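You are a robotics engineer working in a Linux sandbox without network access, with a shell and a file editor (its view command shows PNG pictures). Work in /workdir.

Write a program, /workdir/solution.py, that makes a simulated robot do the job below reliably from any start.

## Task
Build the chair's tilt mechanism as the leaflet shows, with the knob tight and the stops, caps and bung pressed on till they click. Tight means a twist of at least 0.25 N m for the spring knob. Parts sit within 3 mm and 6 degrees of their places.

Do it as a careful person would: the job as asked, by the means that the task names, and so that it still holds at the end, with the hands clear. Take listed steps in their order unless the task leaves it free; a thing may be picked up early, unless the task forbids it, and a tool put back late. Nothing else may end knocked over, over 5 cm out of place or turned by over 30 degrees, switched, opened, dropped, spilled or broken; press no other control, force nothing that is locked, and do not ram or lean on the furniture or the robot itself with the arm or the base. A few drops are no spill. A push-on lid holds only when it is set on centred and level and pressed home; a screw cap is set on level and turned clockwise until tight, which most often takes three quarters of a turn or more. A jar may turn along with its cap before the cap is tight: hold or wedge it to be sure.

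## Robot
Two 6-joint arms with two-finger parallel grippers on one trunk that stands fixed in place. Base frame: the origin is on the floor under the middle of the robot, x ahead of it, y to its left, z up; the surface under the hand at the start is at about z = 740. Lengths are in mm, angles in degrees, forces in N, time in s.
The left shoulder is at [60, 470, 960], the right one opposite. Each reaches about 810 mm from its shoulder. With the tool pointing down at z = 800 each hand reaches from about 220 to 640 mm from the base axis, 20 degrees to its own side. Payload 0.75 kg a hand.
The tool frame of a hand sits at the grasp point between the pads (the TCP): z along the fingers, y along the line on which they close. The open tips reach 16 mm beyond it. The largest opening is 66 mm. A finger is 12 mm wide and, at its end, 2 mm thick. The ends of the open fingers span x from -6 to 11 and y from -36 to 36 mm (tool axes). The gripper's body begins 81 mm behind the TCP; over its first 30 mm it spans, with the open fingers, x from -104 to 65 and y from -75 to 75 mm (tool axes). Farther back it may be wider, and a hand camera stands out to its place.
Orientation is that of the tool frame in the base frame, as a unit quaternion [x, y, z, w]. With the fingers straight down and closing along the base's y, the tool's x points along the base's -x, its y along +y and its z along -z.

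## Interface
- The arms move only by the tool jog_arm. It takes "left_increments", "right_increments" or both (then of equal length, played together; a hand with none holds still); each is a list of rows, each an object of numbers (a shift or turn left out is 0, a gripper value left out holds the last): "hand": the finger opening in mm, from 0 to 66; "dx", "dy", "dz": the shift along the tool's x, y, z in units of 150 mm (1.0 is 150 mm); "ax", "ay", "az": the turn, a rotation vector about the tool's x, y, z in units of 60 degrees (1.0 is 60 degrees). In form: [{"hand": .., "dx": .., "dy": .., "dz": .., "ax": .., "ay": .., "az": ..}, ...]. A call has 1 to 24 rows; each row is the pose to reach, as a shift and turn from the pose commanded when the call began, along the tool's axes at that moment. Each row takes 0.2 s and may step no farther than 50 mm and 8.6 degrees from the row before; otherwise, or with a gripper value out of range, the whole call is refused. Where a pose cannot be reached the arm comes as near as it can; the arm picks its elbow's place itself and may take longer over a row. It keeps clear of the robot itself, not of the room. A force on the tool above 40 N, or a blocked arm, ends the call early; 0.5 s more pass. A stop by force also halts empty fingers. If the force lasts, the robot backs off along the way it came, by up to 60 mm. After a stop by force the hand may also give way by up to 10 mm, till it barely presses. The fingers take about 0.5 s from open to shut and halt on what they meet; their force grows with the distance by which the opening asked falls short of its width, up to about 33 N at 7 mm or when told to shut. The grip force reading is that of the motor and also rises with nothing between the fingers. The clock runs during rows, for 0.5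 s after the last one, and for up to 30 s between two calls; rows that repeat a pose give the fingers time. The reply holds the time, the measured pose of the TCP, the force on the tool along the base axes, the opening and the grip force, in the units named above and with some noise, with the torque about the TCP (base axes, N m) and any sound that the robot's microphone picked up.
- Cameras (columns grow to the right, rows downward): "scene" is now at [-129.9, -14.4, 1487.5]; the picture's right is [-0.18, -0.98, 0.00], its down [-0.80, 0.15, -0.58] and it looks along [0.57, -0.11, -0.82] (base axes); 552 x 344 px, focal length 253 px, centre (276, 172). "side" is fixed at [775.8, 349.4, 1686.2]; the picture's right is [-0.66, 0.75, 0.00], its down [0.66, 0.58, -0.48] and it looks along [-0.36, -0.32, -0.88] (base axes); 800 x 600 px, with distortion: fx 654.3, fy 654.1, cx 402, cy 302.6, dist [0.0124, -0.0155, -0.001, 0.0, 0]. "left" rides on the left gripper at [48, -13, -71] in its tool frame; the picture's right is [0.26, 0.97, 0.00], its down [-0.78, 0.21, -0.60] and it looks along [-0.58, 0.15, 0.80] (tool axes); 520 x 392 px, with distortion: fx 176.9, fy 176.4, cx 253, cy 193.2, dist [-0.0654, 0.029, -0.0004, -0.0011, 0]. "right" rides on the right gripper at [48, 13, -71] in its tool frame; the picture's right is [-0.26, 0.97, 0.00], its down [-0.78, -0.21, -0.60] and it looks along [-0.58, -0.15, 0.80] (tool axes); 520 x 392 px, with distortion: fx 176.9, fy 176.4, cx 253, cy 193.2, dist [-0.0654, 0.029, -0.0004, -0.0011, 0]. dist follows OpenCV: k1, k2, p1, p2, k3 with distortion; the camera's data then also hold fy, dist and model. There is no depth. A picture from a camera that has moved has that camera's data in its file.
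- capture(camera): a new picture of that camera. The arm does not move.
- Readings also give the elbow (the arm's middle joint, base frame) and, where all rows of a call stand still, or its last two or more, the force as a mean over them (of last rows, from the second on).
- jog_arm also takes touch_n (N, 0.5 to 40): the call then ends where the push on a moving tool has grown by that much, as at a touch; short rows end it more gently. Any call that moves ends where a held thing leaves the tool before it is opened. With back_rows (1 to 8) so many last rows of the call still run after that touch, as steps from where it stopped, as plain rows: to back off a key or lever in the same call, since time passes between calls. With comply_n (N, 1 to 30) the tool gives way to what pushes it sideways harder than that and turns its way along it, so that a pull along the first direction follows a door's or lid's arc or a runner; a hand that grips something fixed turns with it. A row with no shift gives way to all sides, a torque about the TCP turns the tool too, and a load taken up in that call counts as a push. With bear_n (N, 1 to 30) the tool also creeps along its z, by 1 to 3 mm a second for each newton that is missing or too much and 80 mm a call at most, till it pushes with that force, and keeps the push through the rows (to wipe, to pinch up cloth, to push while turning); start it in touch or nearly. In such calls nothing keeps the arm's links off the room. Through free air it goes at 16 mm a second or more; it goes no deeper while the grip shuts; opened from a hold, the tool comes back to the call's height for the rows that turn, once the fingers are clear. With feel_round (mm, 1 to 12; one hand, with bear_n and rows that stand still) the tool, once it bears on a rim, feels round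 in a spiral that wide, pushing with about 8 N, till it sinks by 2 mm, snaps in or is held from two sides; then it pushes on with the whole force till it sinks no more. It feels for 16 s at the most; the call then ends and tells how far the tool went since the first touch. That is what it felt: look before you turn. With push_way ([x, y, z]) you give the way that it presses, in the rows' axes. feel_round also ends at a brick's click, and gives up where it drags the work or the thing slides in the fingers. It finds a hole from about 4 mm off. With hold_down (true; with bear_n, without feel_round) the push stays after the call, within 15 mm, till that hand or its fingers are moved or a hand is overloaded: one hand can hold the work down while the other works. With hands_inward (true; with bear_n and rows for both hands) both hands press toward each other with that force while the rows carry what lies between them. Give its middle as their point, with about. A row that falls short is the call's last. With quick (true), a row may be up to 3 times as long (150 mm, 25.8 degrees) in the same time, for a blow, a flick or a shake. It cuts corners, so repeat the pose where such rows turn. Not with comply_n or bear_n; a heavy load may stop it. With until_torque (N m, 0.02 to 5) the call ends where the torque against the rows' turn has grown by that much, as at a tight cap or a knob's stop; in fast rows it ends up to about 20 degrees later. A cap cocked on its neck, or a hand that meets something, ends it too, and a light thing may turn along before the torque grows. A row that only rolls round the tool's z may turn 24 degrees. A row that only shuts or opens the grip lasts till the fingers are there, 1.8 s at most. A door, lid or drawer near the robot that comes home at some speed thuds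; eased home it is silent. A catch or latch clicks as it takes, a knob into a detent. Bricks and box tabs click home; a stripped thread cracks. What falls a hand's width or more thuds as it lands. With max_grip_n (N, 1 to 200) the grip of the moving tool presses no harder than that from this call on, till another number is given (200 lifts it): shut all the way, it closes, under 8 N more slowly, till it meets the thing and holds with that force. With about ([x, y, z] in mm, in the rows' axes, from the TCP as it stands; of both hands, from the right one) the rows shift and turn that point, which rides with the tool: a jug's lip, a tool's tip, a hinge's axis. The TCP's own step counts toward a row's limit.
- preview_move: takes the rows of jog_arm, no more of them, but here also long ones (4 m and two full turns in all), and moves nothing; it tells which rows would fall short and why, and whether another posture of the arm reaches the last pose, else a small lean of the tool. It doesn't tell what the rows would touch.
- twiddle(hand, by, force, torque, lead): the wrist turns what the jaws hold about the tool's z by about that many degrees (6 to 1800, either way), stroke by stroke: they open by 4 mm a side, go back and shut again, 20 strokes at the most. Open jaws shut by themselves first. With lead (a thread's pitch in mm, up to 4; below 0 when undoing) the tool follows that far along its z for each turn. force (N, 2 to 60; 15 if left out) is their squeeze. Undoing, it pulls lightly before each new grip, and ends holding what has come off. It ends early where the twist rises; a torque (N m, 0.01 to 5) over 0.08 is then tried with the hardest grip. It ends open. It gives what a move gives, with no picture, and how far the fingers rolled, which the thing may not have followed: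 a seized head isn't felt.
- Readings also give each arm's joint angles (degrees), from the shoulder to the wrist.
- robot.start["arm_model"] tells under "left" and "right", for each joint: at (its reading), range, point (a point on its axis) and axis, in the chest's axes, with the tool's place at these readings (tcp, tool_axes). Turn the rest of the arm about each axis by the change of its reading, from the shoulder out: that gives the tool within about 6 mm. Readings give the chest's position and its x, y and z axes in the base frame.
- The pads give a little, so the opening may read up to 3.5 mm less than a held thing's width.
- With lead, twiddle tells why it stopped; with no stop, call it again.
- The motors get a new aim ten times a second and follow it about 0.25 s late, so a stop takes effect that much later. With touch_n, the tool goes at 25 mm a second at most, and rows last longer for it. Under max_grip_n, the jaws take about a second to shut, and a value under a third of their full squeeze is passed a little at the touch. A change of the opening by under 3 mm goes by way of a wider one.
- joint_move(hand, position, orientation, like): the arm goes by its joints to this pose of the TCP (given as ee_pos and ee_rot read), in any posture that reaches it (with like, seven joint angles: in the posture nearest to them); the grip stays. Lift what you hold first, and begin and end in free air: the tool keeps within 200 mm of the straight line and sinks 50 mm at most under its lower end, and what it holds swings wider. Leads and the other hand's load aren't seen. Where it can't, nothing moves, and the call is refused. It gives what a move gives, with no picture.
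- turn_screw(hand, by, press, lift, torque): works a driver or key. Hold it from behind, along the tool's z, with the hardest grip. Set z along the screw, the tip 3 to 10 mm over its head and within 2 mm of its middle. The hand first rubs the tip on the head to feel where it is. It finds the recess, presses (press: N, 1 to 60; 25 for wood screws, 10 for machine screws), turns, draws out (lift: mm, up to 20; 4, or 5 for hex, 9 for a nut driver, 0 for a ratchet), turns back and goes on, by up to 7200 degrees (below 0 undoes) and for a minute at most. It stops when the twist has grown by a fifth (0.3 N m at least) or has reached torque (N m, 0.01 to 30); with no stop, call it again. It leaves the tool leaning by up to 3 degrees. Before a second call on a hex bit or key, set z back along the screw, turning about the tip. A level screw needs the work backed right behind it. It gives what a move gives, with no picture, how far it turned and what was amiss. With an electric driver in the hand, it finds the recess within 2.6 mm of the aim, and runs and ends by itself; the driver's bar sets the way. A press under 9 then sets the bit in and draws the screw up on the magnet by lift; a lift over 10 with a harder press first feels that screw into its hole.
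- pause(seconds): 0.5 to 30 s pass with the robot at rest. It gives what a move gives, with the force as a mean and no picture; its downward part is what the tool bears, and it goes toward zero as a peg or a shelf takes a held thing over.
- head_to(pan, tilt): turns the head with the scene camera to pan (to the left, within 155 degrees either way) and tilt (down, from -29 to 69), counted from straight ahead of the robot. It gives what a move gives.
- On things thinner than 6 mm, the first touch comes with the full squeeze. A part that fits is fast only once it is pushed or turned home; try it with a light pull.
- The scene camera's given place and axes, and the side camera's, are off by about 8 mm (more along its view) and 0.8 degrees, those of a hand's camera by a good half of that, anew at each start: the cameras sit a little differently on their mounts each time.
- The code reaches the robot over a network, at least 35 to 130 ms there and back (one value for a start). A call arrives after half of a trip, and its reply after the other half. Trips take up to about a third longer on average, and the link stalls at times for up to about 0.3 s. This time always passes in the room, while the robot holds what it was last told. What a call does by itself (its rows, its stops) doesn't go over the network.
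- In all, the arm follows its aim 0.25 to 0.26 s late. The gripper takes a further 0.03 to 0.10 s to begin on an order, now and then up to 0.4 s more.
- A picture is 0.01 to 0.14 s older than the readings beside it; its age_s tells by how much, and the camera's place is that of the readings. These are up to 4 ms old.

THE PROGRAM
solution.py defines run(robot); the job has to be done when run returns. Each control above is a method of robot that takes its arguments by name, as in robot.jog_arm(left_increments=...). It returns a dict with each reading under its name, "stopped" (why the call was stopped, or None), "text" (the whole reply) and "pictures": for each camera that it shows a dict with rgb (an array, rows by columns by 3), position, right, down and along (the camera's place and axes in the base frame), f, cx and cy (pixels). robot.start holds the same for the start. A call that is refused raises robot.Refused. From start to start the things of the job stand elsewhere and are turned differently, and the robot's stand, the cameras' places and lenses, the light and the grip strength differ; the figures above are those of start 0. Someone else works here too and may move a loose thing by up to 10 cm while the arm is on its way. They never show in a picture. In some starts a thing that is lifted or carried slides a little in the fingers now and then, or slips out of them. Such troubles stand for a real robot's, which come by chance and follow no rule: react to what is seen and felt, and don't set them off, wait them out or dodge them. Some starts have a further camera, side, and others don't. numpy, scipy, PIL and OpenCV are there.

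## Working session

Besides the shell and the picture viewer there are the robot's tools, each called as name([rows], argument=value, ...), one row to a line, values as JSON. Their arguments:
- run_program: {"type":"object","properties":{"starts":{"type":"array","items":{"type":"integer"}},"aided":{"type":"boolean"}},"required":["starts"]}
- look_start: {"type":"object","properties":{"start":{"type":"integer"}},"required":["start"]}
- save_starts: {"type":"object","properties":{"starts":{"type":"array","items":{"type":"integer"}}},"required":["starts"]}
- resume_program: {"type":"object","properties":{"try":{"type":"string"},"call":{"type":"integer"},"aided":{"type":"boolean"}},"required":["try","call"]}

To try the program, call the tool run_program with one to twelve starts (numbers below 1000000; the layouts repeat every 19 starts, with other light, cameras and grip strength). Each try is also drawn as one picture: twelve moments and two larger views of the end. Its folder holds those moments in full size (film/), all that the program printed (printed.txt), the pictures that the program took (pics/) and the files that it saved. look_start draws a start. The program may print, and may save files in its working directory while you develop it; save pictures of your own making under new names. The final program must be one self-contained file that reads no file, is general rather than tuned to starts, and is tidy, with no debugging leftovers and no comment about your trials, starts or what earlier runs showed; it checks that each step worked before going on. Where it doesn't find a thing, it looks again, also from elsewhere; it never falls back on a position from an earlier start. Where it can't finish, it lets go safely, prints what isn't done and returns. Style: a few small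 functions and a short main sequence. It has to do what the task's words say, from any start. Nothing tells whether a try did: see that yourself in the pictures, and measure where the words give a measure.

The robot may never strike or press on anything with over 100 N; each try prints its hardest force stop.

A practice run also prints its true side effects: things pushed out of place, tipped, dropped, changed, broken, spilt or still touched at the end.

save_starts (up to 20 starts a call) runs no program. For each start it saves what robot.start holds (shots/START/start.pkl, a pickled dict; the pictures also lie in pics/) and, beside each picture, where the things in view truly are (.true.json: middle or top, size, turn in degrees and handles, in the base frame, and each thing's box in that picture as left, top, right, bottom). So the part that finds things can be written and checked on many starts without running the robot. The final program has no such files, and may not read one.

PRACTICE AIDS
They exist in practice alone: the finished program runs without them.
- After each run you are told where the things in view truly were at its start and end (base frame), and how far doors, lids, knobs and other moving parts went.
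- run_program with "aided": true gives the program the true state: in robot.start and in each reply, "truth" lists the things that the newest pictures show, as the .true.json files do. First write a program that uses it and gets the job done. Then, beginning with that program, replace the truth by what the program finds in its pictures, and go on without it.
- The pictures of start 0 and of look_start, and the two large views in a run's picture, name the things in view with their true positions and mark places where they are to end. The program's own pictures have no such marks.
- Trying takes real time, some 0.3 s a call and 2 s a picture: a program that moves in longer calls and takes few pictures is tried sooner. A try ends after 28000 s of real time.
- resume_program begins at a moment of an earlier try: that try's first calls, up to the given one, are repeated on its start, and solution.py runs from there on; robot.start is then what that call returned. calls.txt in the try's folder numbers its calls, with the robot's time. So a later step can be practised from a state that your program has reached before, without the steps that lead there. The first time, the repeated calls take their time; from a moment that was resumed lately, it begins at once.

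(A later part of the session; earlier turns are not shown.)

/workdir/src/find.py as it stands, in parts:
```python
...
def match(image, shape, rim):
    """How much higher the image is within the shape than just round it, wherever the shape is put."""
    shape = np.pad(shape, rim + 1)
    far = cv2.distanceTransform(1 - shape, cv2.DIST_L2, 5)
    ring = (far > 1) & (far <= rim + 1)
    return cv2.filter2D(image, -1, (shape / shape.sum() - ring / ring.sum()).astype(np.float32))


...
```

```bash
cd /workdir; cat src/find.py src/edge.py; cat src/dbg.py src/y2.py src/aid.py
```

```text
from survey import *

TRAYS = {1: (321, 229), -1: (319, 211)}
TRAY_PEGS = {1: [(30, 50, 3), (30, -15, 3), (30, -79, 3)], -1: [(31, -3, 11), (116, -52, 5)]}
LEAFLET = [Block([(x, y, z) for x, z in ((20, 0), (220, 0), (165, 260)) for y in (-275, 215)], "veil")]
HOMES = {"rocker": 760, "lever": CRADLE, "pin": CRADLE, "bush": CRADLE, "pin cap": CRADLE, "lever cap": CRADLE,
         "seat": 760, "washer": 762}


def mosaic(views, image_of, z):
    """The views' images, laid together on the level z."""
    total, weights = 0, 1e-3
    for view in views:
        image, weight = overhead(view, image_of(view), z)
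        total, weights = total + image * weight, weights + weight
    return total / weights


def match(image, shape, rim):
    """How much higher the image is within the shape than just round it, wherever the shape is put."""
    shape = np.pad(shape, rim + 1)
    far = cv2.distanceTransform(1 - shape, cv2.DIST_L2, 5)
    ring = (far > 1) & (far <= rim + 1)
    return cv2.filter2D(image, -1, (shape / shape.sum() - ring / ring.sum()).astype(np.float32))


def footprint(solids, T):
    polygons = [apply(T @ s.place, s.corners)[:, 1::-1] / CELL for s in solids]
    n = int(np.abs(np.vstack(polygons)).max()) + 1
    shape = np.zeros((2 * n + 1,) * 2, np.uint8)
    for points in polygons:
        cv2.fillConvexPoly(shape, cv2.convexHull(np.round((points + n) * 8).astype(np.int32)), 1, shift=3)
    return shape


class Tray:
    def __init__(self, views, side):
        self.side, self.half = side, np.divide(TRAYS[side], 2)
        self.solids = [box(self.half[0] * np.array((-1, 1)), self.half[1] * np.array((-1, 1)), (0, TRAY - TABLE), "wood")]
        wood, best = mosaic(views, lambda view: look_of(view, "wood").clip(0, 0.2), TRAY), (-np.inf,)
        for yaw in range(-25, 26):
            score = match(wood, footprint(self.solids, flat(0, 0, yaw)), 6) * (FLOOR[..., 1] * side > 0)
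            best = max(best, (score.max(), *FLOOR.reshape(-1, 2)[score.argmax()], yaw))
        self.place = flat(*best[1:], TABLE)
        self.pegs = [([Rod(r, 12, 19, "wood", (x, y, 0))], self.place) for x, y, r in TRAY_PEGS[side]]

    def outside(self, points):
        """How far the points lie beyond the tray's rim."""
        return (np.abs((points[..., :2] - self.place[:2, 3]) @ self.place[:2, :2]) - self.half).max(-1)


class Table:
    """The table's near edge, the two trays, and the room that the leaflet takes behind them."""

    def __init__(self, views):
        self.trays = [Tray(views, side) for side in (1, -1)]
        self.middle = np.mean([tray.place[1, 3] for tray in self.trays])
        behind = max(tray.place[0, 3] + tray.half[0] for tray in self.trays)
        self.bodies = [(tray.solids, tray.place) for tray in self.trays] + [(LEAFLET, flat(behind, self.middle, 0, TABLE))]
        bare = np.all([tray.outside(FLOOR) > 0 for tray in self.trays], axis=0) & (np.abs(FLOOR[..., 1]) < 450)
        self.edge = FLOOR[0, 0, 0]
        light = mosaic(views, lambda view: self.excess(view, "white", []), TABLE)
        rows = np.array([np.median(row[cells]) for row, cells in zip(light, bare)])[:bare.sum(1).clip(345).argmin() + 4]
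        self.edge = FLOOR[np.argmax(np.cumsum(-0.15 - rows.clip(-0.3, 0))), 0, 0]

    def excess(self, view, paint, known):
        """How much more each pixel looks like the paint than is usual on the surface behind it."""
        if ("ground", self.edge) not in view.maps:
            top = [box((self.edge, 900), (-660, 660), (TABLE - 1, TABLE), "table")]
            ground = paints_in(view, view.seen(self.bodies + known + [(top, np.eye(4))]))
            grounds = ("table", "wood", "dark")
            view.maps["ground", self.edge] = ([enlarge(view, ground != p) < 0.5 for p in grounds],
                                              enlarge(view, np.isin(ground, grounds)) > 0.5)
        look, (surfaces, shown) = look_of(view, paint), view.maps["ground", self.edge]
        usual = np.full_like(look, -9)
        for pixels in surfaces:
            some = look[::4, ::4][pixels[::4, ::4]]
            np.maximum(usual, np.median(some) if len(some) else 0, out=usual, where=pixels)
        return (look - usual) * shown

    def suits(self, tray, points):
        """Where a part may rest on this tray, or on the table if there is none."""
        if tray:
            return tray.outside(points) < 8
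        return np.all([t.outside(points) > -8 for t in self.trays], axis=0) & (points[..., 0] > self.edge)


def resting(name, tilt, yaw):
    """The part's pose on the level zero with its middle over the origin; when it lies, it points along the yaw."""
    R = turn(Z, yaw) @ turn(Y, -tilt)
    return pose((*(R @ -middle(name))[:2], -(corners(name) @ R[2]).min()), R)


def homes(name, trays):
    """The ways in which the part may lie on its stand, each with its tray."""
    turns = [tray.place[:3, :3] @ (frame(tray.side * Y, Z) if HOMES[name] == CRADLE else np.eye(3)) for tray in trays]
    return [(pose((*(R @ -middle(name))[:2], HOMES[name]), R), tray) for R, tray in zip(turns, trays)]


def rests(name, trays):
    """The ways in which the part may lie about, each with the tray that it needs, if any."""
    step = 8 if long(name) else 30
    return [(pose((TRAY if tray else TABLE) * Z) @ resting(name, tilt, yaw), tray) for tilt in KINDS[name].tilts
            for yaw in range(0, 180 if tilt == 90 else 360 if tilt % 180 or step < 30 else 1, step) for tray in (None, *trays)]


def all_rests(name, trays):
    """Also on its stand, and propped up on a rim or a peg."""
    propped = [(pose((TRAY if tray else TABLE) * Z) @ resting(name, 22, yaw), tray) for yaw in range(0, 360, 45) for tray in (None, *trays)]
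    return rests(name, trays) + (homes(name, trays) if name in HOMES else []) + propped * (KINDS[name].width > 25 and not KINDS[name].spins)


def likely_spots(name, views, ways, table, taken, count):
    """The spots at which the pictures look most like the part."""
    best, maps = np.zeros(FLOOR.shape[:2]), {}
    for way in ways:
        z, score = 6 * round(apply(way[0], middle(name))[2] / 6), 0
        for paint in {s.paint for s in MODELS[name]} - {None}:
            if (paint, z) not in maps:
                maps[paint, z] = mosaic(views, lambda view: table.excess(view, paint, taken).clip(0), z)
            score = score + match(maps[paint, z], footprint([s for s in MODELS[name] if s.paint == paint], way[0]), 3)
        best = np.maximum(best, score * table.suits(way[1], FLOOR))
    spots = []
    while len(spots) < count and best.max() > 0.03:
        spot = FLOOR.reshape(-1, 2)[best.argmax()]
        best[np.linalg.norm(FLOOR - spot, axis=2) < 22] = 0
        if all(clearance(np.c_[np.tile(spot, (7, 1)), np.linspace(748, 784, 7)], body) > 2 for body in taken):
            spots.append(spot)
    return spots


def best_views(views, point, count):
    """The views that have the point nearest and in the clear."""
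    weights = [how_well_seen(view, point[None, None])[1].item() for view in views]
    return [views[k] for k in np.argsort(weights)[::-1][:count] if weights[k] > 0.15 * max(weights)]


def likeness(name, place, views, bodies, moves=np.eye(4)[None], width=1.5):
    """How much the pictures look like the part at this place, after each of these moves in the room."""
    return np.mean([scan(v, (MODELS[name], inv(v.place) @ place), v.seen(bodies), inv(v.place) @ moves @ place, width, 2.5)
                    for v in views], axis=0)


def shifts(reach, step=1.5):
    return np.array([pose((x, y, 0)) for x, y in grid(*[np.arange(-reach, reach + 0.1, step)] * 2)])


def adjust(name, guess, views, bodies, spread, about=None, reaches=(6, 4, 3, 2)):
    """The part's pose from a guess whose spread is given along the axes of the pose 'about', and the share of its edges that fit."""
    about = pose(apply(guess, middle(name))) if about is None else about

    def where(x):
        return about @ to_pose(x) @ inv(about) @ guess

    scenes = [(v, MODELS[name], lambda x, v=v: inv(v.place) @ where(x), lambda x, o=v.seen(bodies): o) for v in views]
    x, _, counts = fit(scenes, spread, reaches, None, 1.5)
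    good, count = np.sum(counts, axis=0)
    adjust.last = x, np.sum(counts, axis=0) #dbg
    return where(x), good / (count + 4)


def creases_seen(name, place, views, bodies):
    """Above zero if the pictures show the edges between the part's own faces, below if they do not."""
    total, count, steps = 0, 1, np.linspace(-2, 2, 9)[:, None]
    for view in views:
        T = inv(view.place) @ place
        P, normal, behind, ahead = outline(view, (MODELS[name], T), view.seen(bodies), 2, True)
        inner, count = behind == ahead, count + len(P)
        if inner.any():
            across, along = (np.ptp(sample(look_of(view, "dark"), view.pixels(apply(T, P[inner]))[:, None] + steps * way[inner, None]), axis=1)
                             for way in (normal, normal[:, ::-1] * (1, -1)))
            total += np.sum(np.tanh((across - along) / 0.06) - 0.45)
    return total / count


def judge(name, guess, views, bodies, spread, reaches=(5, 4, 3, 2, 2)):
    """Fits the part from a guess. Returns how well it then suits the pictures, from about 0 to 1, and its pose."""
    place, share = adjust(name, guess, views, bodies, spread, reaches=reaches)
    return (likeness(name, place, views, bodies)[0] + share + creases_seen(name, place, views, bodies)) / 2, place


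def identify(name, spot, views, ways, table, bodies, reach):
    """How well the part suits the pictures near the spot, and how it lies there."""
    ways = [pose((*spot, 0)) @ way[0] for way in ways if table.suits(way[1], spot)]
    views = best_views(views, apply(ways[0], middle(name)), 3) if ways else []
    if not views:
        return 0, None
    moves = shifts(reach, max(1.5, reach / 18))
    guesses = []
    for T in ways:
        scores = likeness(name, T, views, bodies, moves, 2 + reach // 30)
        guesses.append((scores.max(), round(T[2, 2], 2), moves[scores.argmax()] @ T))
    guesses.sort(key=lambda guess: -guess[0])
    found = []
    for k, (_, tilt, T) in enumerate(guesses):
        if sum(tilt == guess[1] for guess in guesses[:k]) < 2:
            sway = 10 if 0.8 < abs(tilt) < 0.99 else 2.5
            score, T = judge(name, T, views, bodies, (4, 4, 4, sway, sway, 8))
            found.append((score + 0.025 * (tilt == 1), T))
    return max(found, key=lambda f: f[0])


def detect(name, views, ways, table, taken, count, least):
    """The poses of the part that suit the pictures at least so well, best first."""
    spots = likely_spots(name, views, ways, table, taken, count)
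    found = [identify(name, spot, views, ways, table, table.bodies + taken, 7.5) for spot in spots]
    say('detect', name, *['%.2f(%d %d)' % (s, *T[:2, 3]) for s, T in found if s])
    return [T for score, T in sorted(found, key=lambda f: -f[0]) if score > least]


def bore_seen(name, place, views):
    """Above zero if the pictures show the part's blind hole at the end where it should be and not at the other."""
    size, total = corners(name).max(0), 0
    disc = np.array([(x, y, 0) for x, y in grid(*[np.linspace(-0.7, 0.7, 15) * size[0]] * 2) if np.hypot(x, y) < 0.7 * size[0]])
    for view in views:
        T = inv(view.place) @ place
        for sign, points in ((1, disc), (-1, disc + size[2] * Z)):
            dark = sample(look_of(view, "dark"), view.pixels(apply(T, points))[None])[0]
            inner = np.linalg.norm(disc, axis=1) < 0.45 * size[0]
            facing = sign * unit(apply(T, points.mean(0))) @ T[:3, 2]
            total += sign * max(facing - 0.22, 0) * (dark[inner].max() - np.percentile(dark, 30) - 0.45)
    return total
from geo import *

HUES = {"yellow": (0.16, -1.0), "red": (1.1, -0.08), "blue": (-0.35, 0.5), "orange": (0.83, -0.66),
        "green": (-0.65, -0.34), "brass": (0.2, -0.75), "wood": (0.17, -0.27), "white": (0.015, -0.02), "steel": (-0.012, 0.04)}


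def colour_cast(views):
    """The colour that grey things have in a camera's pictures."""
    colours = np.vstack([view.rgb[::4, ::4].reshape(-1, 3) for view in views]) + 4.0
    grey = colours[(np.ptp(np.log(colours), axis=1) < 0.3) & (colours.mean(1) > 70)]
    return np.median(grey / grey[:, 1:2], axis=0) if len(grey) > 200 else np.ones(3)


@lru_cache(maxsize=32)
def look_of(view, paint):
    """A map that is high where the picture has this paint."""
    smooth = cv2.split(cv2.GaussianBlur(view.rgb.astype(np.float32), (0, 0), 0.6))
    r, g, b = (np.log(colour / float(white) + 8) for colour, white in zip(smooth, view.white))
    if paint in ("dark", "finger"):
        return -np.maximum(g, r)
    if paint in ("steel", "white", "wood"):
        unlike = cv2.magnitude(r - g - HUES[paint][0], b - g - HUES[paint][1])
        return np.maximum(0.3 - unlike, -0.1) if paint == "wood" else 0.5 * b - 1.5 * unlike
    c, s = unit(HUES[paint]).tolist()
    return np.clip((r - g) * c + (b - g) * s - np.abs((r - g) * s - (b - g) * c), 0, 1.5)


def sample(image, pixels):
    p = np.ascontiguousarray(pixels, np.float32)
    return cv2.remap(image, p, None, cv2.INTER_LINEAR, borderMode=cv2.BORDER_REPLICATE).astype(np.float32, copy=False)


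def outline(view, body, others=(), step=2.5, creases=False):
    """The body's visible edges between unlike paints, and its creases if asked or if it is bare steel: points, normals, paints."""
    solids, T = body
    rows, creases = [], creases or all(s.paint in ("steel", None) for s in solids)
    for s in solids:
        e = s.edges(inv(T @ s.place)[:3, 3], step)
        rows.append(np.c_[apply(s.place, e[:, :3]), e[:, 3:] @ s.place[:3, :3].T])
    rows = np.vstack(rows)
    P = apply(T, rows[:, :3])
    uv = view.pixels(P)
    keep = (P[:, 2] > 15) & view.inside(uv, 4)
    rows, P, uv = rows[keep], P[keep], uv[keep]
    along = unit(view.pixels(P + 0.05 * rows[:, 3:] @ T[:3, :3].T) - uv)
    normal = np.c_[along[:, 1], -along[:, 0]]
    offsets = np.array([-2.0, -0.15, 0.15, 2.0])[:, None, None]
    depth, paint, face = (a.reshape(4, -1) for a in
                          cast([body, *others], view.rays(uv + offsets * normal).reshape(-1, 3)))
    far = np.linalg.norm(P, axis=1)
    keep = (depth[1:3].max(0) > far - 1.0) & (np.abs(depth[1:3].min(0) - far) < 4)
    keep &= (paint[1] != paint[2]) | (creases & (face[1] != face[2]))
    keep &= (paint[0] == paint[1]) & (paint[2] == paint[3]) & ~np.any(paint == "veil", axis=0)
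    flip = depth[0] > depth[3]
    normal[flip], paint[:, flip] = -normal[flip], paint[::-1, flip]
    return rows[keep, :3], normal[keep], paint[1, keep], paint[2, keep]


def contrast(view, pixels, behind, ahead):
    """For rows of pixels across edges: how much more each looks like the paint behind than the one ahead."""
    out = np.zeros(pixels.shape[:2], np.float32)
    for paints, sign in ((behind, 1), (ahead, -1)):
        for paint in set(paints) - {""}:
            out[paints == paint] += sign * sample(look_of(view, paint), pixels[paints == paint])
    return out


def grey_on_grey(behind, ahead):
    """The edges at which either side may be the lighter one."""
    return (behind == ahead) | (np.isin(behind, ("steel", "white")) & np.isin(ahead, ("steel", "white", "")))


def find_edges(view, uv, normal, behind, ahead, reach):
    """How far along its normal each edge lies in the picture, and how clear it is."""
    s = np.arange(-reach - 2, reach + 2.1, 0.5)
    pixels = uv[:, None] + s[:, None] * normal[:, None]
    level = contrast(view, pixels, behind, ahead)
    fall = level[:, 2:-6] - level[:, 6:-2]
    faint = grey_on_grey(behind, ahead)
    if faint.any():
        level = sample(look_of(view, "dark"), pixels[faint])
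        fall[faint] = np.maximum(fall[faint], np.abs(level[:, 2:-6] - level[:, 6:-2]) * (fall[faint] > -0.3))
    best = (np.sqrt(np.maximum(fall, 0)) * np.exp(-0.5 * (s[4:-4] / (1.2 * reach)) ** 2)).argmax(1)
    rows = np.arange(len(uv))
    shift = s[4:-4][best]
    for _ in range(2):
        colours = sample(view.rgb, uv[:, None] + (shift[:, None] + np.arange(-4, 5) * 0.4)[..., None] * normal[:, None])
        jump = colours[:, 0] - colours[:, -1]
        share = np.einsum("nsc,nc->ns", colours - colours[:, -1:], jump) / ((jump ** 2).sum(1)[:, None] + 1e-6)
        shift = shift + np.clip((np.clip(share, -0.2, 1.2).sum(1) - 4.5) * 0.4, -0.6, 0.6)
    clear = np.clip((fall[rows, best] - 0.06) / 0.2, 0, 1) * np.clip(np.linalg.norm(jump, axis=1) / 25, 0, 1)
    return shift, clear


def fit(scenes, spread, reaches=(8, 5, 3, 2), start=None, step=2.5):
    """Moves models onto their edges in pictures.

    A scene is (view, solids, pose in the camera as a function of the unknowns, other bodies
    as such a function). The unknowns are expected at zero within their spread, and each
    outline may look a little too wide or narrow. Returns the unknowns, their covariance, and
    for each scene the count of edge points that fit and of all.
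    """
    n = len(spread)
    spread = np.r_[spread, np.full(len(scenes), 0.4)]
    x = np.r_[np.zeros(n) if start is None else start, np.zeros(len(scenes))]
    for reach in reaches:
        found = []
        for view, solids, where, others in scenes:
            P, normal, behind, ahead = outline(view, (solids, where(x[:n])), others(x[:n]), step)
            uv = view.pixels(apply(where(x[:n]), P))
            shift, clear = find_edges(view, uv, normal, behind, ahead, reach) if len(P) else (uv[:, 0], uv[:, 0])
            found.append((view, where, P, normal, uv + shift[:, None] * normal, clear))

        def misses(x):
            return np.concatenate([((view.pixels(apply(where(x[:n]), P)) - goal) * normal).sum(1) + wider
                                   for (view, where, P, normal, goal, _), wider in zip(found, x[n:])])

        clear = np.concatenate([f[-1] for f in found])
        r = misses(x)
        J = np.column_stack([(misses(x + d) - r) / 0.01 for d in 0.01 * np.eye(len(x))])
        for scale in np.geomspace(reach, max(0.45, reach / 6), 6):
            w = clear / (1 + (r / scale) ** 2) ** 2 / max(1.0, scale) ** 2
            information = J.T @ (w[:, None] * J) + np.diag(spread ** -2)
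            x = x - np.linalg.solve(information, J.T @ (w * r) + x / spread ** 2)
            r = misses(x)
    good = np.split((np.abs(r) < 1) & (clear > 0.2), np.cumsum([len(f[2]) for f in found])[:-1])
    return x[:n], np.linalg.inv(information)[:n, :n], [(int(g.sum()), len(g)) for g in good]


def scan(view, body, others, moves, width=2.0, step=3.0):
    """How well the body's outline suits the picture after each of these moves (poses in the camera)."""
    P, normal, behind, ahead = outline(view, body, others, step)
    if len(P) < 8:
        return np.zeros(len(moves))
    moved = np.c_[P, np.ones(len(P))].astype(np.float32) @ moves[:, :3].transpose(1, 2, 0).astype(np.float32)
    uv, normal = view.pixels(moved.transpose(1, 2, 0)), normal.astype(np.float32)
    fall = sum(s * contrast(view, uv - s * width * normal[:, None], behind, ahead) for s in (1, -1))
    faint = grey_on_grey(behind, ahead)
    if faint.any():
        across, along = (np.abs(sum(s * sample(look_of(view, "dark"), uv[faint] + s * width * way[faint, None]) for s in (1, -1)))
                         for way in (normal, normal[:, ::-1] * (1, -1)))
        fall[faint] = np.where(fall[faint] > -0.3, np.maximum(fall[faint], 2.4 * (across - along)), fall[faint])
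    return np.tanh(fall / 0.6).mean(0)


def grid(*axes):
    return np.stack(np.meshgrid(*axes, indexing="ij"), -1).reshape(-1, len(axes))
from arm import *
import pickle, io, base64, zlib, time, resource
np.set_printoptions(precision=1, suppress=True, linewidth=200, legacy='1.25')
RESUME = None


class Tap:
    """Logs every call."""
    def __init__(s, robot):
        s.r, s.start, s.Refused, s.log, s.n = robot, robot.start, robot.Refused, [], 0
        s.notes, s.seen, s.base = [], [], 0
        s.note(robot.start)
    def note(s, out):
        if out.get('truth'): s.seen = out['truth']
    def __getattr__(s, name):
        def call(**k):
            out = getattr(s.r, name)(**k)
            s.n += 1
            with open('log.stream', 'ab') as f: pickle.dump((name, k, out if name == 'capture' else {a: b for a, b in out.items() if a != 'pictures'}), f)
            s.note(out)
            return out
        return call
    def save(s):
        pickle.dump((s.start, s.base), open('start.pkl', 'wb'))
        pickle.dump(s.notes, open('notes.pkl', 'wb'))


def thing(truth, name, near=None):
    L = [t for t in truth if t['name'] == name]
    if near is not None: L.sort(key=lambda t: np.linalg.norm(np.array(t['centre'][:2]) - near[:2]))
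    return L[0] if L else None



def extra(reply):
    return [l for l in reply['text'].split('\n') if l and not l.startswith(('left_', 'right_', 'chest', 'head pan', 'time_s', 'left joints', 'right joints', 'stops so far'))]


def checkpoint(tap, state, label=''):
    names = {id(v): k for k, v in globals().items() if isinstance(v, type)}
    class P(pickle.Pickler):
        def persistent_id(s, o):
            if o is tap: return 'robot'
            if isinstance(o, type) and id(o) in names: return names[id(o)]
            if isinstance(o, dict) and 'pictures' in o: return 'reply'
    b = io.BytesIO(); P(b).dump((tap.n, state))
    open('state_%d.pkl' % tap.n, 'wb').write(b.getvalue())
    tap.save()
    say('CHECKPOINT', tap.n, label, 'cpu', round(time.process_time()), 'mb', resource.getrusage(0).ru_maxrss // 1024, time.strftime('%H:%M'))


def restore(tap):
    class U(pickle.Unpickler):
        def persistent_load(s, k):
            return tap if k == 'robot' else tap.start if k == 'reply' else globals()[k]
    tap.n, state = U(io.BytesIO(zlib.decompress(base64.b64decode(RESUME)))).load()
    tap.base = tap.n
    return state
from aid import *
from job import *


def verify(bench, part):
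    truth = bench.robot.seen
    p = thing(truth, 'cheek plate')
    if isinstance(part, Hold):
        T, name = part.place(), part.part.name
        L = [t for t in truth if NAMES.get(t['name']) == name]
        if L and p:
            c = apply(T, middle(name)); t = min(L, key=lambda t: np.linalg.norm(c - t['centre']))
            P = flat(*p['centre'][:2], p['yaw'], TABLE)
            say('   inhand', apply(inv(bench.plate), c) - apply(inv(P), t['centre']), t['tilt'], round(np.degrees(np.arccos(np.clip(T[2, 2], -1, 1)))))
        return
    fitted = part in bench.fitted
    c = apply(bench.plate @ part.place if fitted else part.place, middle(part.name))
    L = [t for t in truth if NAMES.get(t['name']) == part.name]
    if not L: return
    t = min(L, key=lambda t: np.linalg.norm(c - t['centre']))
    if fitted and p:
        P = flat(*p['centre'][:2], p['yaw'], TABLE)
        say('   TRUE', part.name, apply(inv(P), t['centre']) - apply(part.place, middle(part.name)), 'yaw', wrapped(t['yaw'] - p['yaw']), 'tilt', t['tilt'], 'plate', p['centre'][:2], p['yaw'])
    else:
        say('   true', c - t['centre'], 'tilt', t['tilt'], round(np.degrees(np.arccos(np.clip(part.place[2, 2], -1, 1)))))


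def run(robot):
    robot = Tap(robot)
    cv2.setNumThreads(1)
    try:
        state = restore(robot) if RESUME else dict(bench=Bench(robot), action='')
        bench = state['bench']
        try:
            if state['action'] == 'fit_part' and bench.last is not None and bench.last.arm.busy is bench.last:
                attempt(secure, bench)
            build(bench)
        except Trouble as trouble:
            print('Stopped', trouble)
        leave(bench)
        print('fitted', len(bench.fitted), bench.doubts)
    finally:
        robot.save()
from survey import *

NAMES = {'socket rocker': 'rocker', 'pivot bush': 'bush', 'pivot pin': 'pin', 'paddle lever': 'lever', 'spring seat': 'seat', 'tension spring': 'spring',
         'thrust washer': 'washer', 'tilt stop': 'stop', 'pin cap': 'pin cap', 'lever cap': 'lever cap', 'spring knob': 'knob', 'socket bung': 'bung'}


def from_truth(truth):
    out, yaws = [], {1: 0, -1: 0}
    for t in truth:
        if t['name'] == 'socket rocker' and t['centre'][1] > 150: yaws[1] = t['yaw']
        if t['name'] == 'spring seat' and t['centre'][1] < -150: yaws[-1] = t['yaw'] + 90
    for t in truth:
        n, c = NAMES.get(t['name']), np.array(t['centre'], float)
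        if n is None: continue
        side = 1 if c[1] > 0 else -1
        if n == 'rocker': T = flat(*c[:2], t['yaw'], 760) @ pose(39 * Y)
        elif t['tilt'] > 60:
            axis = turn(Z, yaws[side]) @ Y * side
            T = pose(c - axis * t['size'][2] / 2, frame(axis, Z))
        else: T = pose((*c[:2], t['foot_top_z'][0]))
        out.append(Part(n, T))
    return out
```

```bash
cd /workdir; grep -h "SLID" runs/04[3-6]_*/out.txt | head -40; python - <<'E'
import glob,re,collections
d=collections.defaultdict(list)
for f in glob.glob('/workdir/runs/046_*/out.txt'):
    name=None
    for l in open(f):
        if l.startswith('take '):
            name=' '.join(l.split()[1:3]) if l.split()[2]=='cap' else l.split()[1]
        m=re.match(r'\s+held \[.*?\] \[\s*(\d+)\s+(\d+)\] \[\s*(-?[\d.]+)',l)
        if m: d[name].append((int(m[2]),int(m[1]),float(m[3])))
import numpy as np
for k,v in d.items():
    v=np.array(v); print(k,len(v),'count',np.percentile(v[:,0],[0,10,50,100]),'like',np.percentile(v[:,2],[0,10,50]))
E
```

```text
SLID? [ -9.   -0.1  -9.   -0.  -20.    0. ] [0.]
SLID? [-1.4 -0.   1.6  0.   4.1  0. ] [0.3]
SLID? [ 5.7  0.2 -5.8  0.  -0.1  0. ] [0.6]
SLID? [ 1.6  0.  -1.  -0.   6.9  0. ] [0.9]
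SLID? [ -9.   0.  -9.  -0. -20.   0.] [0.]
SLID? [ -7.    0.1  -0.8  -0.  -16.1  -0. ] [0.2]
SLID? [ -9.1  -0.1  -8.9   0.  -20.1  -0. ] [0.]
SLID? [ 1.7 -0.1  0.3 -0.   7.1  0. ] [1.]
SLID? [ 1.2 -0.  -1.3 -0.  12.1  0. ] [0.3]
SLID? [ 1.4 -0.  -1.3  0.  16.2 -0. ] [0.2]
SLID? [  4.5   0.1  -3.1  -0.  -12.    0. ] [0.5]
SLID? [ -9.  -0.  -9.   0. -20.  -0.] [0.]
SLID? [ -8.9   0.2  -9.1  -0.  -19.9   0. ] [0.]
SLID? [ -9.    0.1  -9.   -0.  -19.9   0. ] [0.]
SLID? [ 4.6  0.1 -1.5  0.  -8.1  0. ] [0.6]
SLID? [ -6.9   0.1   7.9  -0.  -19.7  -0. ] [0.5]
SLID? [ -9.4   0.3  -8.7   0.1 -19.6  -0.1] [0.3]
SLID? [ 1.9  0.  -0.9 -0.   7.2  0. ] [0.8]
SLID? [-1.9 -0.3 -1.4 -0.1  8.2  0.1] [0.]
SLID? [  3.6  -0.    0.1  -0.  -11.9   0. ] [0.6]
SLID? [ -8.9   0.2  -9.1  -0.  -19.9   0. ] [0.]
SLID? [  2.3  -0.2  -6.    0.  -20.   -0. ] [0.3]
SLID? [ -8.9   0.1  -9.   -0.  -20.    0. ] [0.]
SLID? [ -9.   0.  -9.  -0. -20.   0.] [0.]
SLID? [ -8.9  -0.1  -9.1   0.  -19.9  -0. ] [0.]
SLID? [ 0.3 -0.2  4.1  0.  20.2 -0. ] [0.3]
SLID? [ 1.9 -0.  -1.  -0.   6.9  0. ] [1.]
SLID? [ -8.9   0.1  -9.1  -0.  -20.    0. ] [0.]
SLID? [ -9.1  -0.1  -8.9   0.  -20.1  -0. ] [0.7]
SLID? [ -8.8   0.   -8.8  -0.  -19.9  -0. ] [0.]
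SLID? [ -8.8   0.2  -9.2  -0.  -19.9   0. ] [0.]
SLID? [ -9.1  -0.1  -8.9   0.  -20.1  -0. ] [0.]
SLID? [ -9.  -0.  -9.   0. -20.  -0.] [0.]
SLID? [ -9.4   0.4  -8.7   0.1 -19.6  -0.1] [0.4]
SLID? [-0.4  0.   1.3 -0.  20.1  0. ] [0.2]
SLID? [ -9.  -0.  -9.   0. -20.  -0.] [0.]
SLID? [ -8.8   0.2  -9.1  -0.  -19.9   0. ] [0.]
SLID? [ -9.    0.1  -9.   -0.  -20.    0. ] [0.]
SLID? [-8.6  0.1  6.5  0.2 -0.6 -0.3] [0.4]
stop 110 count [28. 45. 50. 58.] like [0.8 0.9 0.9]
rocker 37 count [348.  369.8 420.  623. ] like [0.6 0.6 0.7]
bush 74 count [19.  38.6 76.  83. ] like [0.3 0.5 0.7]
pin 61 count [  4.  40. 104. 176.] like [0.  0.6 0.7]
pin cap 36 count [46.  56.  62.5 68. ] like [0.8 0.8 0.9]
lever 66 count [  2.   13.   63.5 195. ] like [0.   0.15 0.7 ]
lever cap 33 count [36.  41.8 52.  57. ] like [0.2 0.3 0.4]
seat 33 count [53. 56. 74. 83.] like [0.8 0.8 0.9]
spring 33 count [ 84.   91.2 104.  124. ] like [0.5 0.6 0.7]
washer 33 count [59. 63. 72. 83.] like [0.5 0.6 0.7]
knob 24 count [32.  34.3 40.  49. ] like [0.3 0.4 0.6]
bung 27 count [ 83.   92.6 103.  116. ] like [0.8 0.9 1. ]
```

```bash
cd /workdir; cat src/survey.py; grep -h -A1 "rolled" runs/04[56]_*/out.txt | grep -v '^--' | awk '{print $1,$2,$3,$4,$5,$6}' | paste - - | head -40
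```

```text
from dbg import *

CELL = 2.5
FLOOR = np.stack(np.meshgrid(np.arange(150, 820, CELL), np.arange(-720, 720, CELL), indexing="ij"), -1)


def paints_in(view, bodies):
    """The paint that every fourth pixel shows of these bodies."""
    h, w = view.rgb.shape[:2]
    pixels = grid(np.arange(1.5, h, 4), np.arange(1.5, w, 4))[:, ::-1]
    return cast(bodies, view.rays(pixels))[1].reshape(-1, (w + 2) // 4)


def enlarge(view, mask):
    """A coarse mask at the size of the picture, shrunk from its edges."""
    return cv2.resize(cv2.erode(mask.astype(np.float32), np.ones((3, 3))), view.rgb.shape[1::-1])


def how_well_seen(view, points):
    """The pixels of a grid of points in the room, and weights that tell how well the picture shows them."""
    if "clear" not in view.maps:
        view.maps["clear"] = enlarge(view, paints_in(view, view.veils) == "") > 0.5
    P = apply(inv(view.place), points).astype(np.float32)
    uv = view.pixels(P)
    weight = sample(view.maps["clear"].astype(np.float32), uv) * view.inside(uv, 8) * (P[..., 2] > 0)
    return uv, weight * (250 / np.linalg.norm(P, axis=2)) ** 3


def overhead(view, image, z):
    """The image as it lies on the level z, and how well each cell of that level is seen."""
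    coarse = FLOOR[::4, ::4] + 1.5 * CELL
    uv, weight = how_well_seen(view, np.dstack([coarse, np.full(coarse.shape[:2], z)]))
    uv, weight = (cv2.resize(a, FLOOR.shape[1::-1]) for a in (uv, cv2.erode(weight, np.ones((2, 2)))))
    return sample(image, uv), weight


def find_plate(robot):
    """The plate's pose as the head sees it, but for half a turn."""
    robot.head_to(pan=0, tilt=52)
    view = View(robot.capture(camera="scene")["pictures"]["scene"])
    dark, seen = overhead(view, look_of(view, "dark"), TABLE)
    dark = np.where(seen > 0, np.tanh(2 * (dark - np.percentile(dark[seen > 0], 40)) - 1), 0).astype(np.float32)
    cells, best = grid(*[np.arange(-64, 65) * CELL] * 2), (-np.inf,)
    for yaw in range(0, 180, 4):
        out = (np.abs(cells @ turn(Z, yaw)[:2, :2]) - (75, 110)).max(1).reshape(129, 129)
        inner, rim = (out < -2), (out > 2) & (out < 16)
        score = cv2.filter2D(dark, -1, (inner / inner.sum() - rim / rim.sum()).astype(np.float32))
        best = max(best, (score.max(), *FLOOR.reshape(-1, 2)[score.argmax()], yaw))
    return flat(*best[1:], TABLE)


def plate_in(view, guess, doubt):
    """The plate's pose in the camera from a guess in the room that may be so many mm off, and the share that fits."""
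    T, plate = inv(view.place) @ guess, MODELS["plate"]
    if doubt:
        steps = np.arange(-doubt, doubt + 0.1, 4.0)
        moves = T @ np.array([flat(*g) for g in grid(steps, steps, np.arange(-12, 13, 3))])
        T = moves[np.argmax(scan(view, (plate, T), view.veils, moves, 5, 9))]
    spread, reaches = ((10, 10, 10, 3, 3, 3), (16, 10, 6, 4, 3, 2)) if doubt else ((4, 4, 4, 1.5, 1.5, 1.5), (10, 6, 4, 3, 2))
    x, _, ((good, count),) = fit([(view, plate, lambda x: T @ to_pose(x), lambda x: view.veils)], spread, reaches)
    return T @ to_pose(x), good / max(count, 60)


def stud_side(found):
    """No turn or half a turn: whichever puts the stud where these pictures, each with the plate's pose, show it."""
    def score(view, T):
        return scan(view, (steel, T), view.veils + [(rest, T)], T[None], 1.5, 2)[0]

    steel, rest = ([s for s in MODELS["plate"] if (s.paint == "steel") == want] for want in (True, False))
    return max((flat(0, 0, 0), flat(0, 0, 180)), key=lambda half: sum(score(view, T @ half) for view, T in found))


def fit_errors(arms, sights, plate):
    """Finds the errors of both arms' readings from their sights of the plate; returns its pose."""
    def misses(x):
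        at = flat(*x[18:], TABLE)
        out = [to_vector(inv(seen) @ inv(arm.true(q, x[9 * arms.index(arm):][:9]) @ arm.mount) @ at) * (1, 1, 1, 3, 3, 3)
               for arm, q, seen in sights]
        return np.r_[np.ravel(out), x[:18] / np.tile((1, 1, 1, 4, 4, 4, 8, 8, 8), 2)]

    found = least_squares(misses, np.r_[arms[0].error, arms[1].error, plate[:2, 3], heading_of(plate[:, 0])], loss="soft_l1")
    for k, arm in enumerate(arms):
        arm.error = found.x[9 * k:][:9]
    say('   errors', np.abs(found.fun[:-18].reshape(-1, 6)).mean(0), np.abs(found.fun[:-18].reshape(-1, 6)).max(0))
    return flat(*found.x[18:], TABLE)


def tour(arm, spot):
    """Pictures of the spot from all round."""
    views, back = [], arm.outward(spot) + 180
    for turned, pitch, distance in ((50, -25, 230), (0, -40, 220), (-40, -25, 230), (-70, 0, 230),
                                    (-110, 35, 210), (-130, 20, 210), (-130, 45, 220)):
        for more, nearer in ((0, 0), (10, 0), (20, 0), (20, 40), (20, 80), (20, 120)):
            at = spot + nearer * turn(Z, back) @ X
            T = arm.viewpoint(at, back - turned * arm.side, pitch + (more if abs(turned) > 90 else -more), distance)
            T[2, 3] = max(T[2, 3], 875)
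            if arm.posture(T) is not None:
                arm.travel(T, 10 if len(views) == 2 else 66, 875)
                views.append(arm.look())
                break
    return views


def sweep(arm):
    """Pictures of the table on the arm's side."""
    views = []
    for x, y, heading, pitch in ((500, 240, -120, 30), (550, 260, -90, 10), (540, 340, -30, 30), (460, 390, -30, 30),
                                 (420, 340, -90, 30), (370, 390, -90, -5)):
        arm.travel(pose((x, y * arm.side, 940), tool_axes(heading * arm.side, pitch)), 66)
        views.append(arm.look())
    arm.park()
    return views


def calibrate(robot, arms):
    """Looks round, and finds the plate and the errors of the arms. Returns the plate's pose and the pictures."""
    for arm in arms:
        arm.park(66)
    plate = find_plate(robot)
    tours, found = [(tour(arm, plate[:3, 3] + 20 * Z), sweep(arm)) for arm in arms], []
    for arm, (near, far) in zip(arms, tours):
        arm.white = colour_cast(near + far)
        arm.fit_mount([arm.situate(view) for view in near + far[:2]])
        found += [(arm, view, plate_in(arm.situate(view), plate, 56)[0]) for view in near]
    half = stud_side([(view, T) for _, view, T in found])
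    fits, plate = [(arm, view, *plate_in(view, view.place @ T @ half, 0)) for arm, view, T in found], plate @ half
    for least in (0.75, 0.7):
        sights = [(arm, view.q, T) for arm, view, T, share in fits if share > least]
        say(' '.join('%d' % (100 * f[-1]) for f in fits))
        if min(sum(sight[0] is arm for sight in sights) for arm in arms) < 3:
            raise Trouble("the plate was not found")
        plate = fit_errors(arms, sights, plate)
        fits = [(arm, view, *plate_in(arm.situate(view), plate, 0)) for arm, view, _ in found]
    if np.median([f[-1] for f in fits]) < 0.6:
        raise Trouble("the plate did not lie still")
    return plate, [arm.situate(view) for arm, (near, far) in zip(arms, tours) for view in near + far]
rolled [ 0.5 -0.9 11. ]	pulled [ 0.5 -0.7 11. ]
rolled [ 0.6 -1.1 11.2] []	pulled [ 0.4 -0.8 11.5] []
rolled [ 1.1 -0.8 11.5] []	pulled [ 0.6 -0.5 11.8] []
rolled [ 0.5 0.4 10.4] []	pulled [ 0.7 -0.5 10.2] []
rolled [-0.4 0. 9.8] [] #886	pulled [-0.5 0.2 9.7] [] #887
rolled [-0.6 0.8 11.1] [] #807	pulled [-0.6 0.7 11.3] [] #808
rolled [-0.5 1.1 12. ] []	pulled [-0.5 0.8 12.3] [] #823
rolled [-1.5 1.5 12.1] [] #836	pulled [-1.6 1.3 12.3] [] #837
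rolled [-1.1 0.3 13.1] [] #848	pulled [-1.3 0.4 13.3] [] #849
rolled [ 1.3 -1.3 12.2] []	pulled [ 1.5 -1.4 12.3] []
rolled [ 0.6 0.3 10.4] []	pulled [0.1 0.4 9.9] [] #887
rolled [-0.7 -0.3 8.9] [] #794	pulled [-1.9 0.4 9.2] [] #795
rolled [ 0.4 -0.1 9.2] []	pulled [-0.1 0. 8.9] [] #961
rolled [-1.4 0. 8.6] [] #891	pulled [-1.4 0. 8.5] [] #892
rolled [-1.2 -0.6 9. ] []	pulled [-1.3 -0.3 9.3] [] #875
rolled [-0. 0.3 7.5] [] #803	pulled [0.5 0.2 7.2] [] #804
rolled [-0.7 0.1 8.2] [] #900	pulled [-0.6 0.2 8.4] [] #901
rolled [ 0.2 0.6 13.2] []	pulled [-0. 0.5 13.3] [] #957
rolled [ 0.4 0.4 13.6] []	pulled [ 0.2 0.3 13.7] []
rolled [ 5.6 7.2 21.9] []	pulled [ 3.8 12.7 32.9] []
rolled [ 0.6 0.1 15.7] []	pulled [ 0.5 0.1 15.8] []
rolled [ 1. -0.4 9.3] []	pulled [ 0.8 -0.3 9.4] []
rolled [0.6 0.7 8.9] [] #880	pulled [0.9 0.6 9.3] [] #881
rolled [-1.2 -0.1 9.1] [] #870	pulled [-1.2 0. 9.5] [] #871
```

```bash
cd /workdir; grep -H "TROUBLE" runs/04[2-6]_*/out.txt | sed 's#runs/##; s#/out.txt:TROUBLE##' | cut -c1-150; ls runs | tail -3; ls runs/046_start99 | grep -v state_; head -c 600 runs/046_start99/calls.txt
```

```text
042_start15 the right arm was stopped: stopped in row 6 (right hand): the held thing left the tool; the commanded pose is now the measured one #78
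042_start15 the left arm was stopped: stopped in row 8 (left hand): the held thing left the tool; the commanded pose is now the measured one #258
042_start15 the rocker is not to be found #419
042_start15 the rocker is not to be found #547
042_start15 the rocker is not to be found #675
042_start19 the rocker does not go home #319
042_start19 the rocker is not to be found #462
042_start19 the rocker is not to be found #576
042_start19 the rocker is not to be found #690
042_start2 the washer does not go home #797
042_start2 the washer is not to be found #945
042_start2 the washer is not to be found #1059
042_start2 the washer is not to be found #1173
043_start41 the pin does not go home #482
043_start41 the pin sticks #557
043_start41 the pin sticks #636
043_start56 the lever cap was not gripped well #675
043_start56 the lever cap was not gripped well #714
043_start56 the right arm was stopped: stopped in row 6 (right hand): the held thing left the tool; the commanded pose is now the measured one #901
044_start57 the right arm was stopped: stopped in row 3 (right hand): the force on the tool passed its limit at 40 N (the readings are from after the 
044_start57 the right arm was stopped: stopped in row 19 (right hand): the arm was blocked; the commanded pose is now the measured one #774
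044_start57 the right arm was stopped: stopped in row 20 (right hand): the force on the tool passed its limit at 40 N (the readings are from after the
044_start57 the right arm was stopped: stopped in row 3 (right hand): the arm was blocked; the commanded pose is now the measured one #780
044_start60 the knob's thread does not take #861
044_start60 the knob's thread does not take #938
044_start60 the knob's thread does not take #1015
044_start60 the knob's thread does not take #1092
044_start61 the stop does not go in #297
044_start61 the right arm was stopped: stopped in row 5 (right hand): the held thing left the tool; the commanded pose is now the measured one #1098
044_start61 the plate is not to be seen #1101
044_start61 the plate is not to be seen #1104
044_start61 the plate is not to be seen #1107
044_start65 the knob is not where it was #920
044_start65 the knob cannot be brought to its place #1028
044_start65 the knob is not where it was #1062
044_start65 the knob is not where it was #1068
044_start66 the stop was not gripped well #101
044_start66 the stop cannot be brought to its place #398
044_start66 the stop cannot be brought to its place #500
044_start66 the stop cannot be brought to its place #599
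044_start66 the stop cannot be brought to its place #700
044_start71 the right arm was stopped: stopped in row 9 (right hand): the held thing left the tool; the commanded pose is now the measured one #989
044_start71 the knob has come off #1000
044_start71 the plate is not to be seen #1003
044_start71 the plate is not to be seen #1006
044_start73 the knob is not where it was #781
044_start73 the knob was not gripped well #812
044_start73 the knob was not gripped well #866
044_start73 the knob is not where it was #873
044_start74 the right arm was stopped: stopped in row 1 (right hand): the force on the tool passed its limit at 40 N (the readings are from after the 
044_start74 the rocker does not go in #555
044_start74 the right arm was stopped: stopped in row 12 (right hand): the arm was blocked (forearm on something outside); the commanded pose is now t
044_start74 the right arm was stopped: stopped in row 9 (right hand): the arm was blocked; the commanded pose is now the measured one #1239
044_start74 the right arm was stopped: stopped in row 9 (right hand): the arm was blocked (forearm on something outside); the commanded pose is now th
044_start74 the right arm was stopped: stopped in row 9 (right hand): the arm was blocked; the commanded pose is now the measured one #1253
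045_start76 the spring is not to be found #825
045_start76 the spring is not to be found #894
045_start76 the spring is not to be found #963
045_start76 the spring is not to be found #1032
045_start78 the left arm was stopped: stopped in row 7 (left hand): the force on the tool passed its limit at 40 N (the readings are from after the st
045_start78 the stop is not to be found #262
045_start78 the stop is not to be found #367
045_start78 the stop is not to be found #424
045_start78 the stop is not to be found #481
045_start78 the stop is not to be found #538
045_start80 the plate is not to be seen #129
045_start80 the plate is not to be seen #132
045_start80 the plate is not to be seen #134
045_start80 the plate is not to be seen #136
045_start82 the left arm was stopped: out of reach #188
045_start82 the right arm was stopped: stopped in row 6 (right hand): the held thing left the tool; the commanded pose is now the measured one #850
045_start83 the stop does not go in #349
045_start83 the stop does not go in #511
045_start83 the right arm was stopped: out of reach #851
045_start85 the stop was not gripped well #104
045_start85 the bung cannot be brought to its place #1095
045_start85 the bung cannot be brought to its place #1185
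045_start85 the bung cannot be brought to its place #1276
045_start85 the right arm was stopped: stopped in row 20 (right hand): the held thing left the tool; the commanded pose is now the measured one #1319
045_start86 the right arm was stopped: out of reach #624
045_start86 the bung cannot be brought to its place #1040
045_start86 the bung cannot be brought to its place #1131
045_start86 the bung cannot be brought to its place #1228
045_start86 the bung cannot be brought to its place #1341
045_start87 the knob does not get tight #974
045_start87 the knob does not get tight #1103
045_start87 the knob does not get tight #1231
045_start89 the right arm was stopped: stopped in row 10 (right hand): the held thing left the tool; the commanded pose is now the measured one #74
045_start89 the bung was not gripped well #94
045_start89 the spring is not to be found #906
045_start89 the spring is not to be found #969
045_start89 the spring is not to be found #1032
045_start89 the spring is not to be found #1095
045_start92 the bung cannot be brought to its place #1044
045_start92 the bung cannot be brought to its place #1134
045_start92 the bung cannot be brought to its place #1230
045_start92 the bung cannot be brought to its place #1318
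045_start93 the right arm was stopped: stopped in row 13 (right hand): the force on the tool passed its limit at 40 N (the readings are from after the
045_start93 the plate is not to be seen #119
045_start93 the plate is not to be seen #121
045_start93 the plate is not to be seen #123
046_start103 the stop is not where it was #240
046_start103 the left arm was stopped: stopped in row 3 (left hand): the force on the tool passed its limit at 40 N (the readings are from after the s
046_start103 the knob cannot be brought to its place #1406
046_start103 the knob cannot be brought to its place #1490
046_start103 the knob cannot be brought to its place #1575
046_start103 the knob cannot be brought to its place #1662
046_start112 a pose is out of reach #292
046_start113 the knob cannot be brought to its place #1008
046_start113 the knob cannot be brought to its place #1094
046_start113 the right arm was stopped: stopped in row 3 (right hand): the held thing left the tool; the commanded pose is now the measured one #1110
046_start113 the knob cannot be brought to its place #1203
046_start95 the plate is not to be seen #635
046_start95 there is no room for the lever #636
046_start95 there is no room for the lever #637
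046_start95 there is no room for the lever #638
046_start96 the bush does not go in #509
046_start96 the knob's thread does not take #1001
046_start97 the way to the stop is blocked #178
046_start99 the right arm was stopped: stopped in row 13 (right hand): the held thing left the tool; the commanded pose is now the measured one #123
046_start99 the plate is not to be seen #126
046_start96
046_start97
046_start99
calls.txt
film
film.png
log.stream
notes.pkl
out.txt
pics
printed.txt
solution.py
start.pkl
1 3.4 s jog_arm
2 6.0 s jog_arm
3 7.2 s head_to
4 7.2 s capture
5 12.1 s jog_arm
6 14.3 s jog_arm
7 14.4 s capture
8 17.8 s jog_arm
9 17.9 s capture
10 21.3 s jog_arm
11 21.4 s capture
12 23.8 s jog_arm
13 23.9 s capture
14 27.3 s jog_arm
15 27.4 s capture
16 29.4 s jog_arm
17 29.4 s capture
18 31.2 s jog_arm
19 31.3 s capture
20 34.5 s jog_arm
21 34.6 s capture
22 36.8 s jog_arm
23 36.9 s capture
24 40.9 s jog_arm
25 41.0 s capture
26 42.6 s jog_arm
27 42.7 s capture
28 45.7 s jog_arm
29 45.8 s capture
30 48.0 s jog_arm
31 48.0 s capture
32 50.3 s jog_arm
33 54.9 s jog_arm
34 56.9 s jog_arm
3
```

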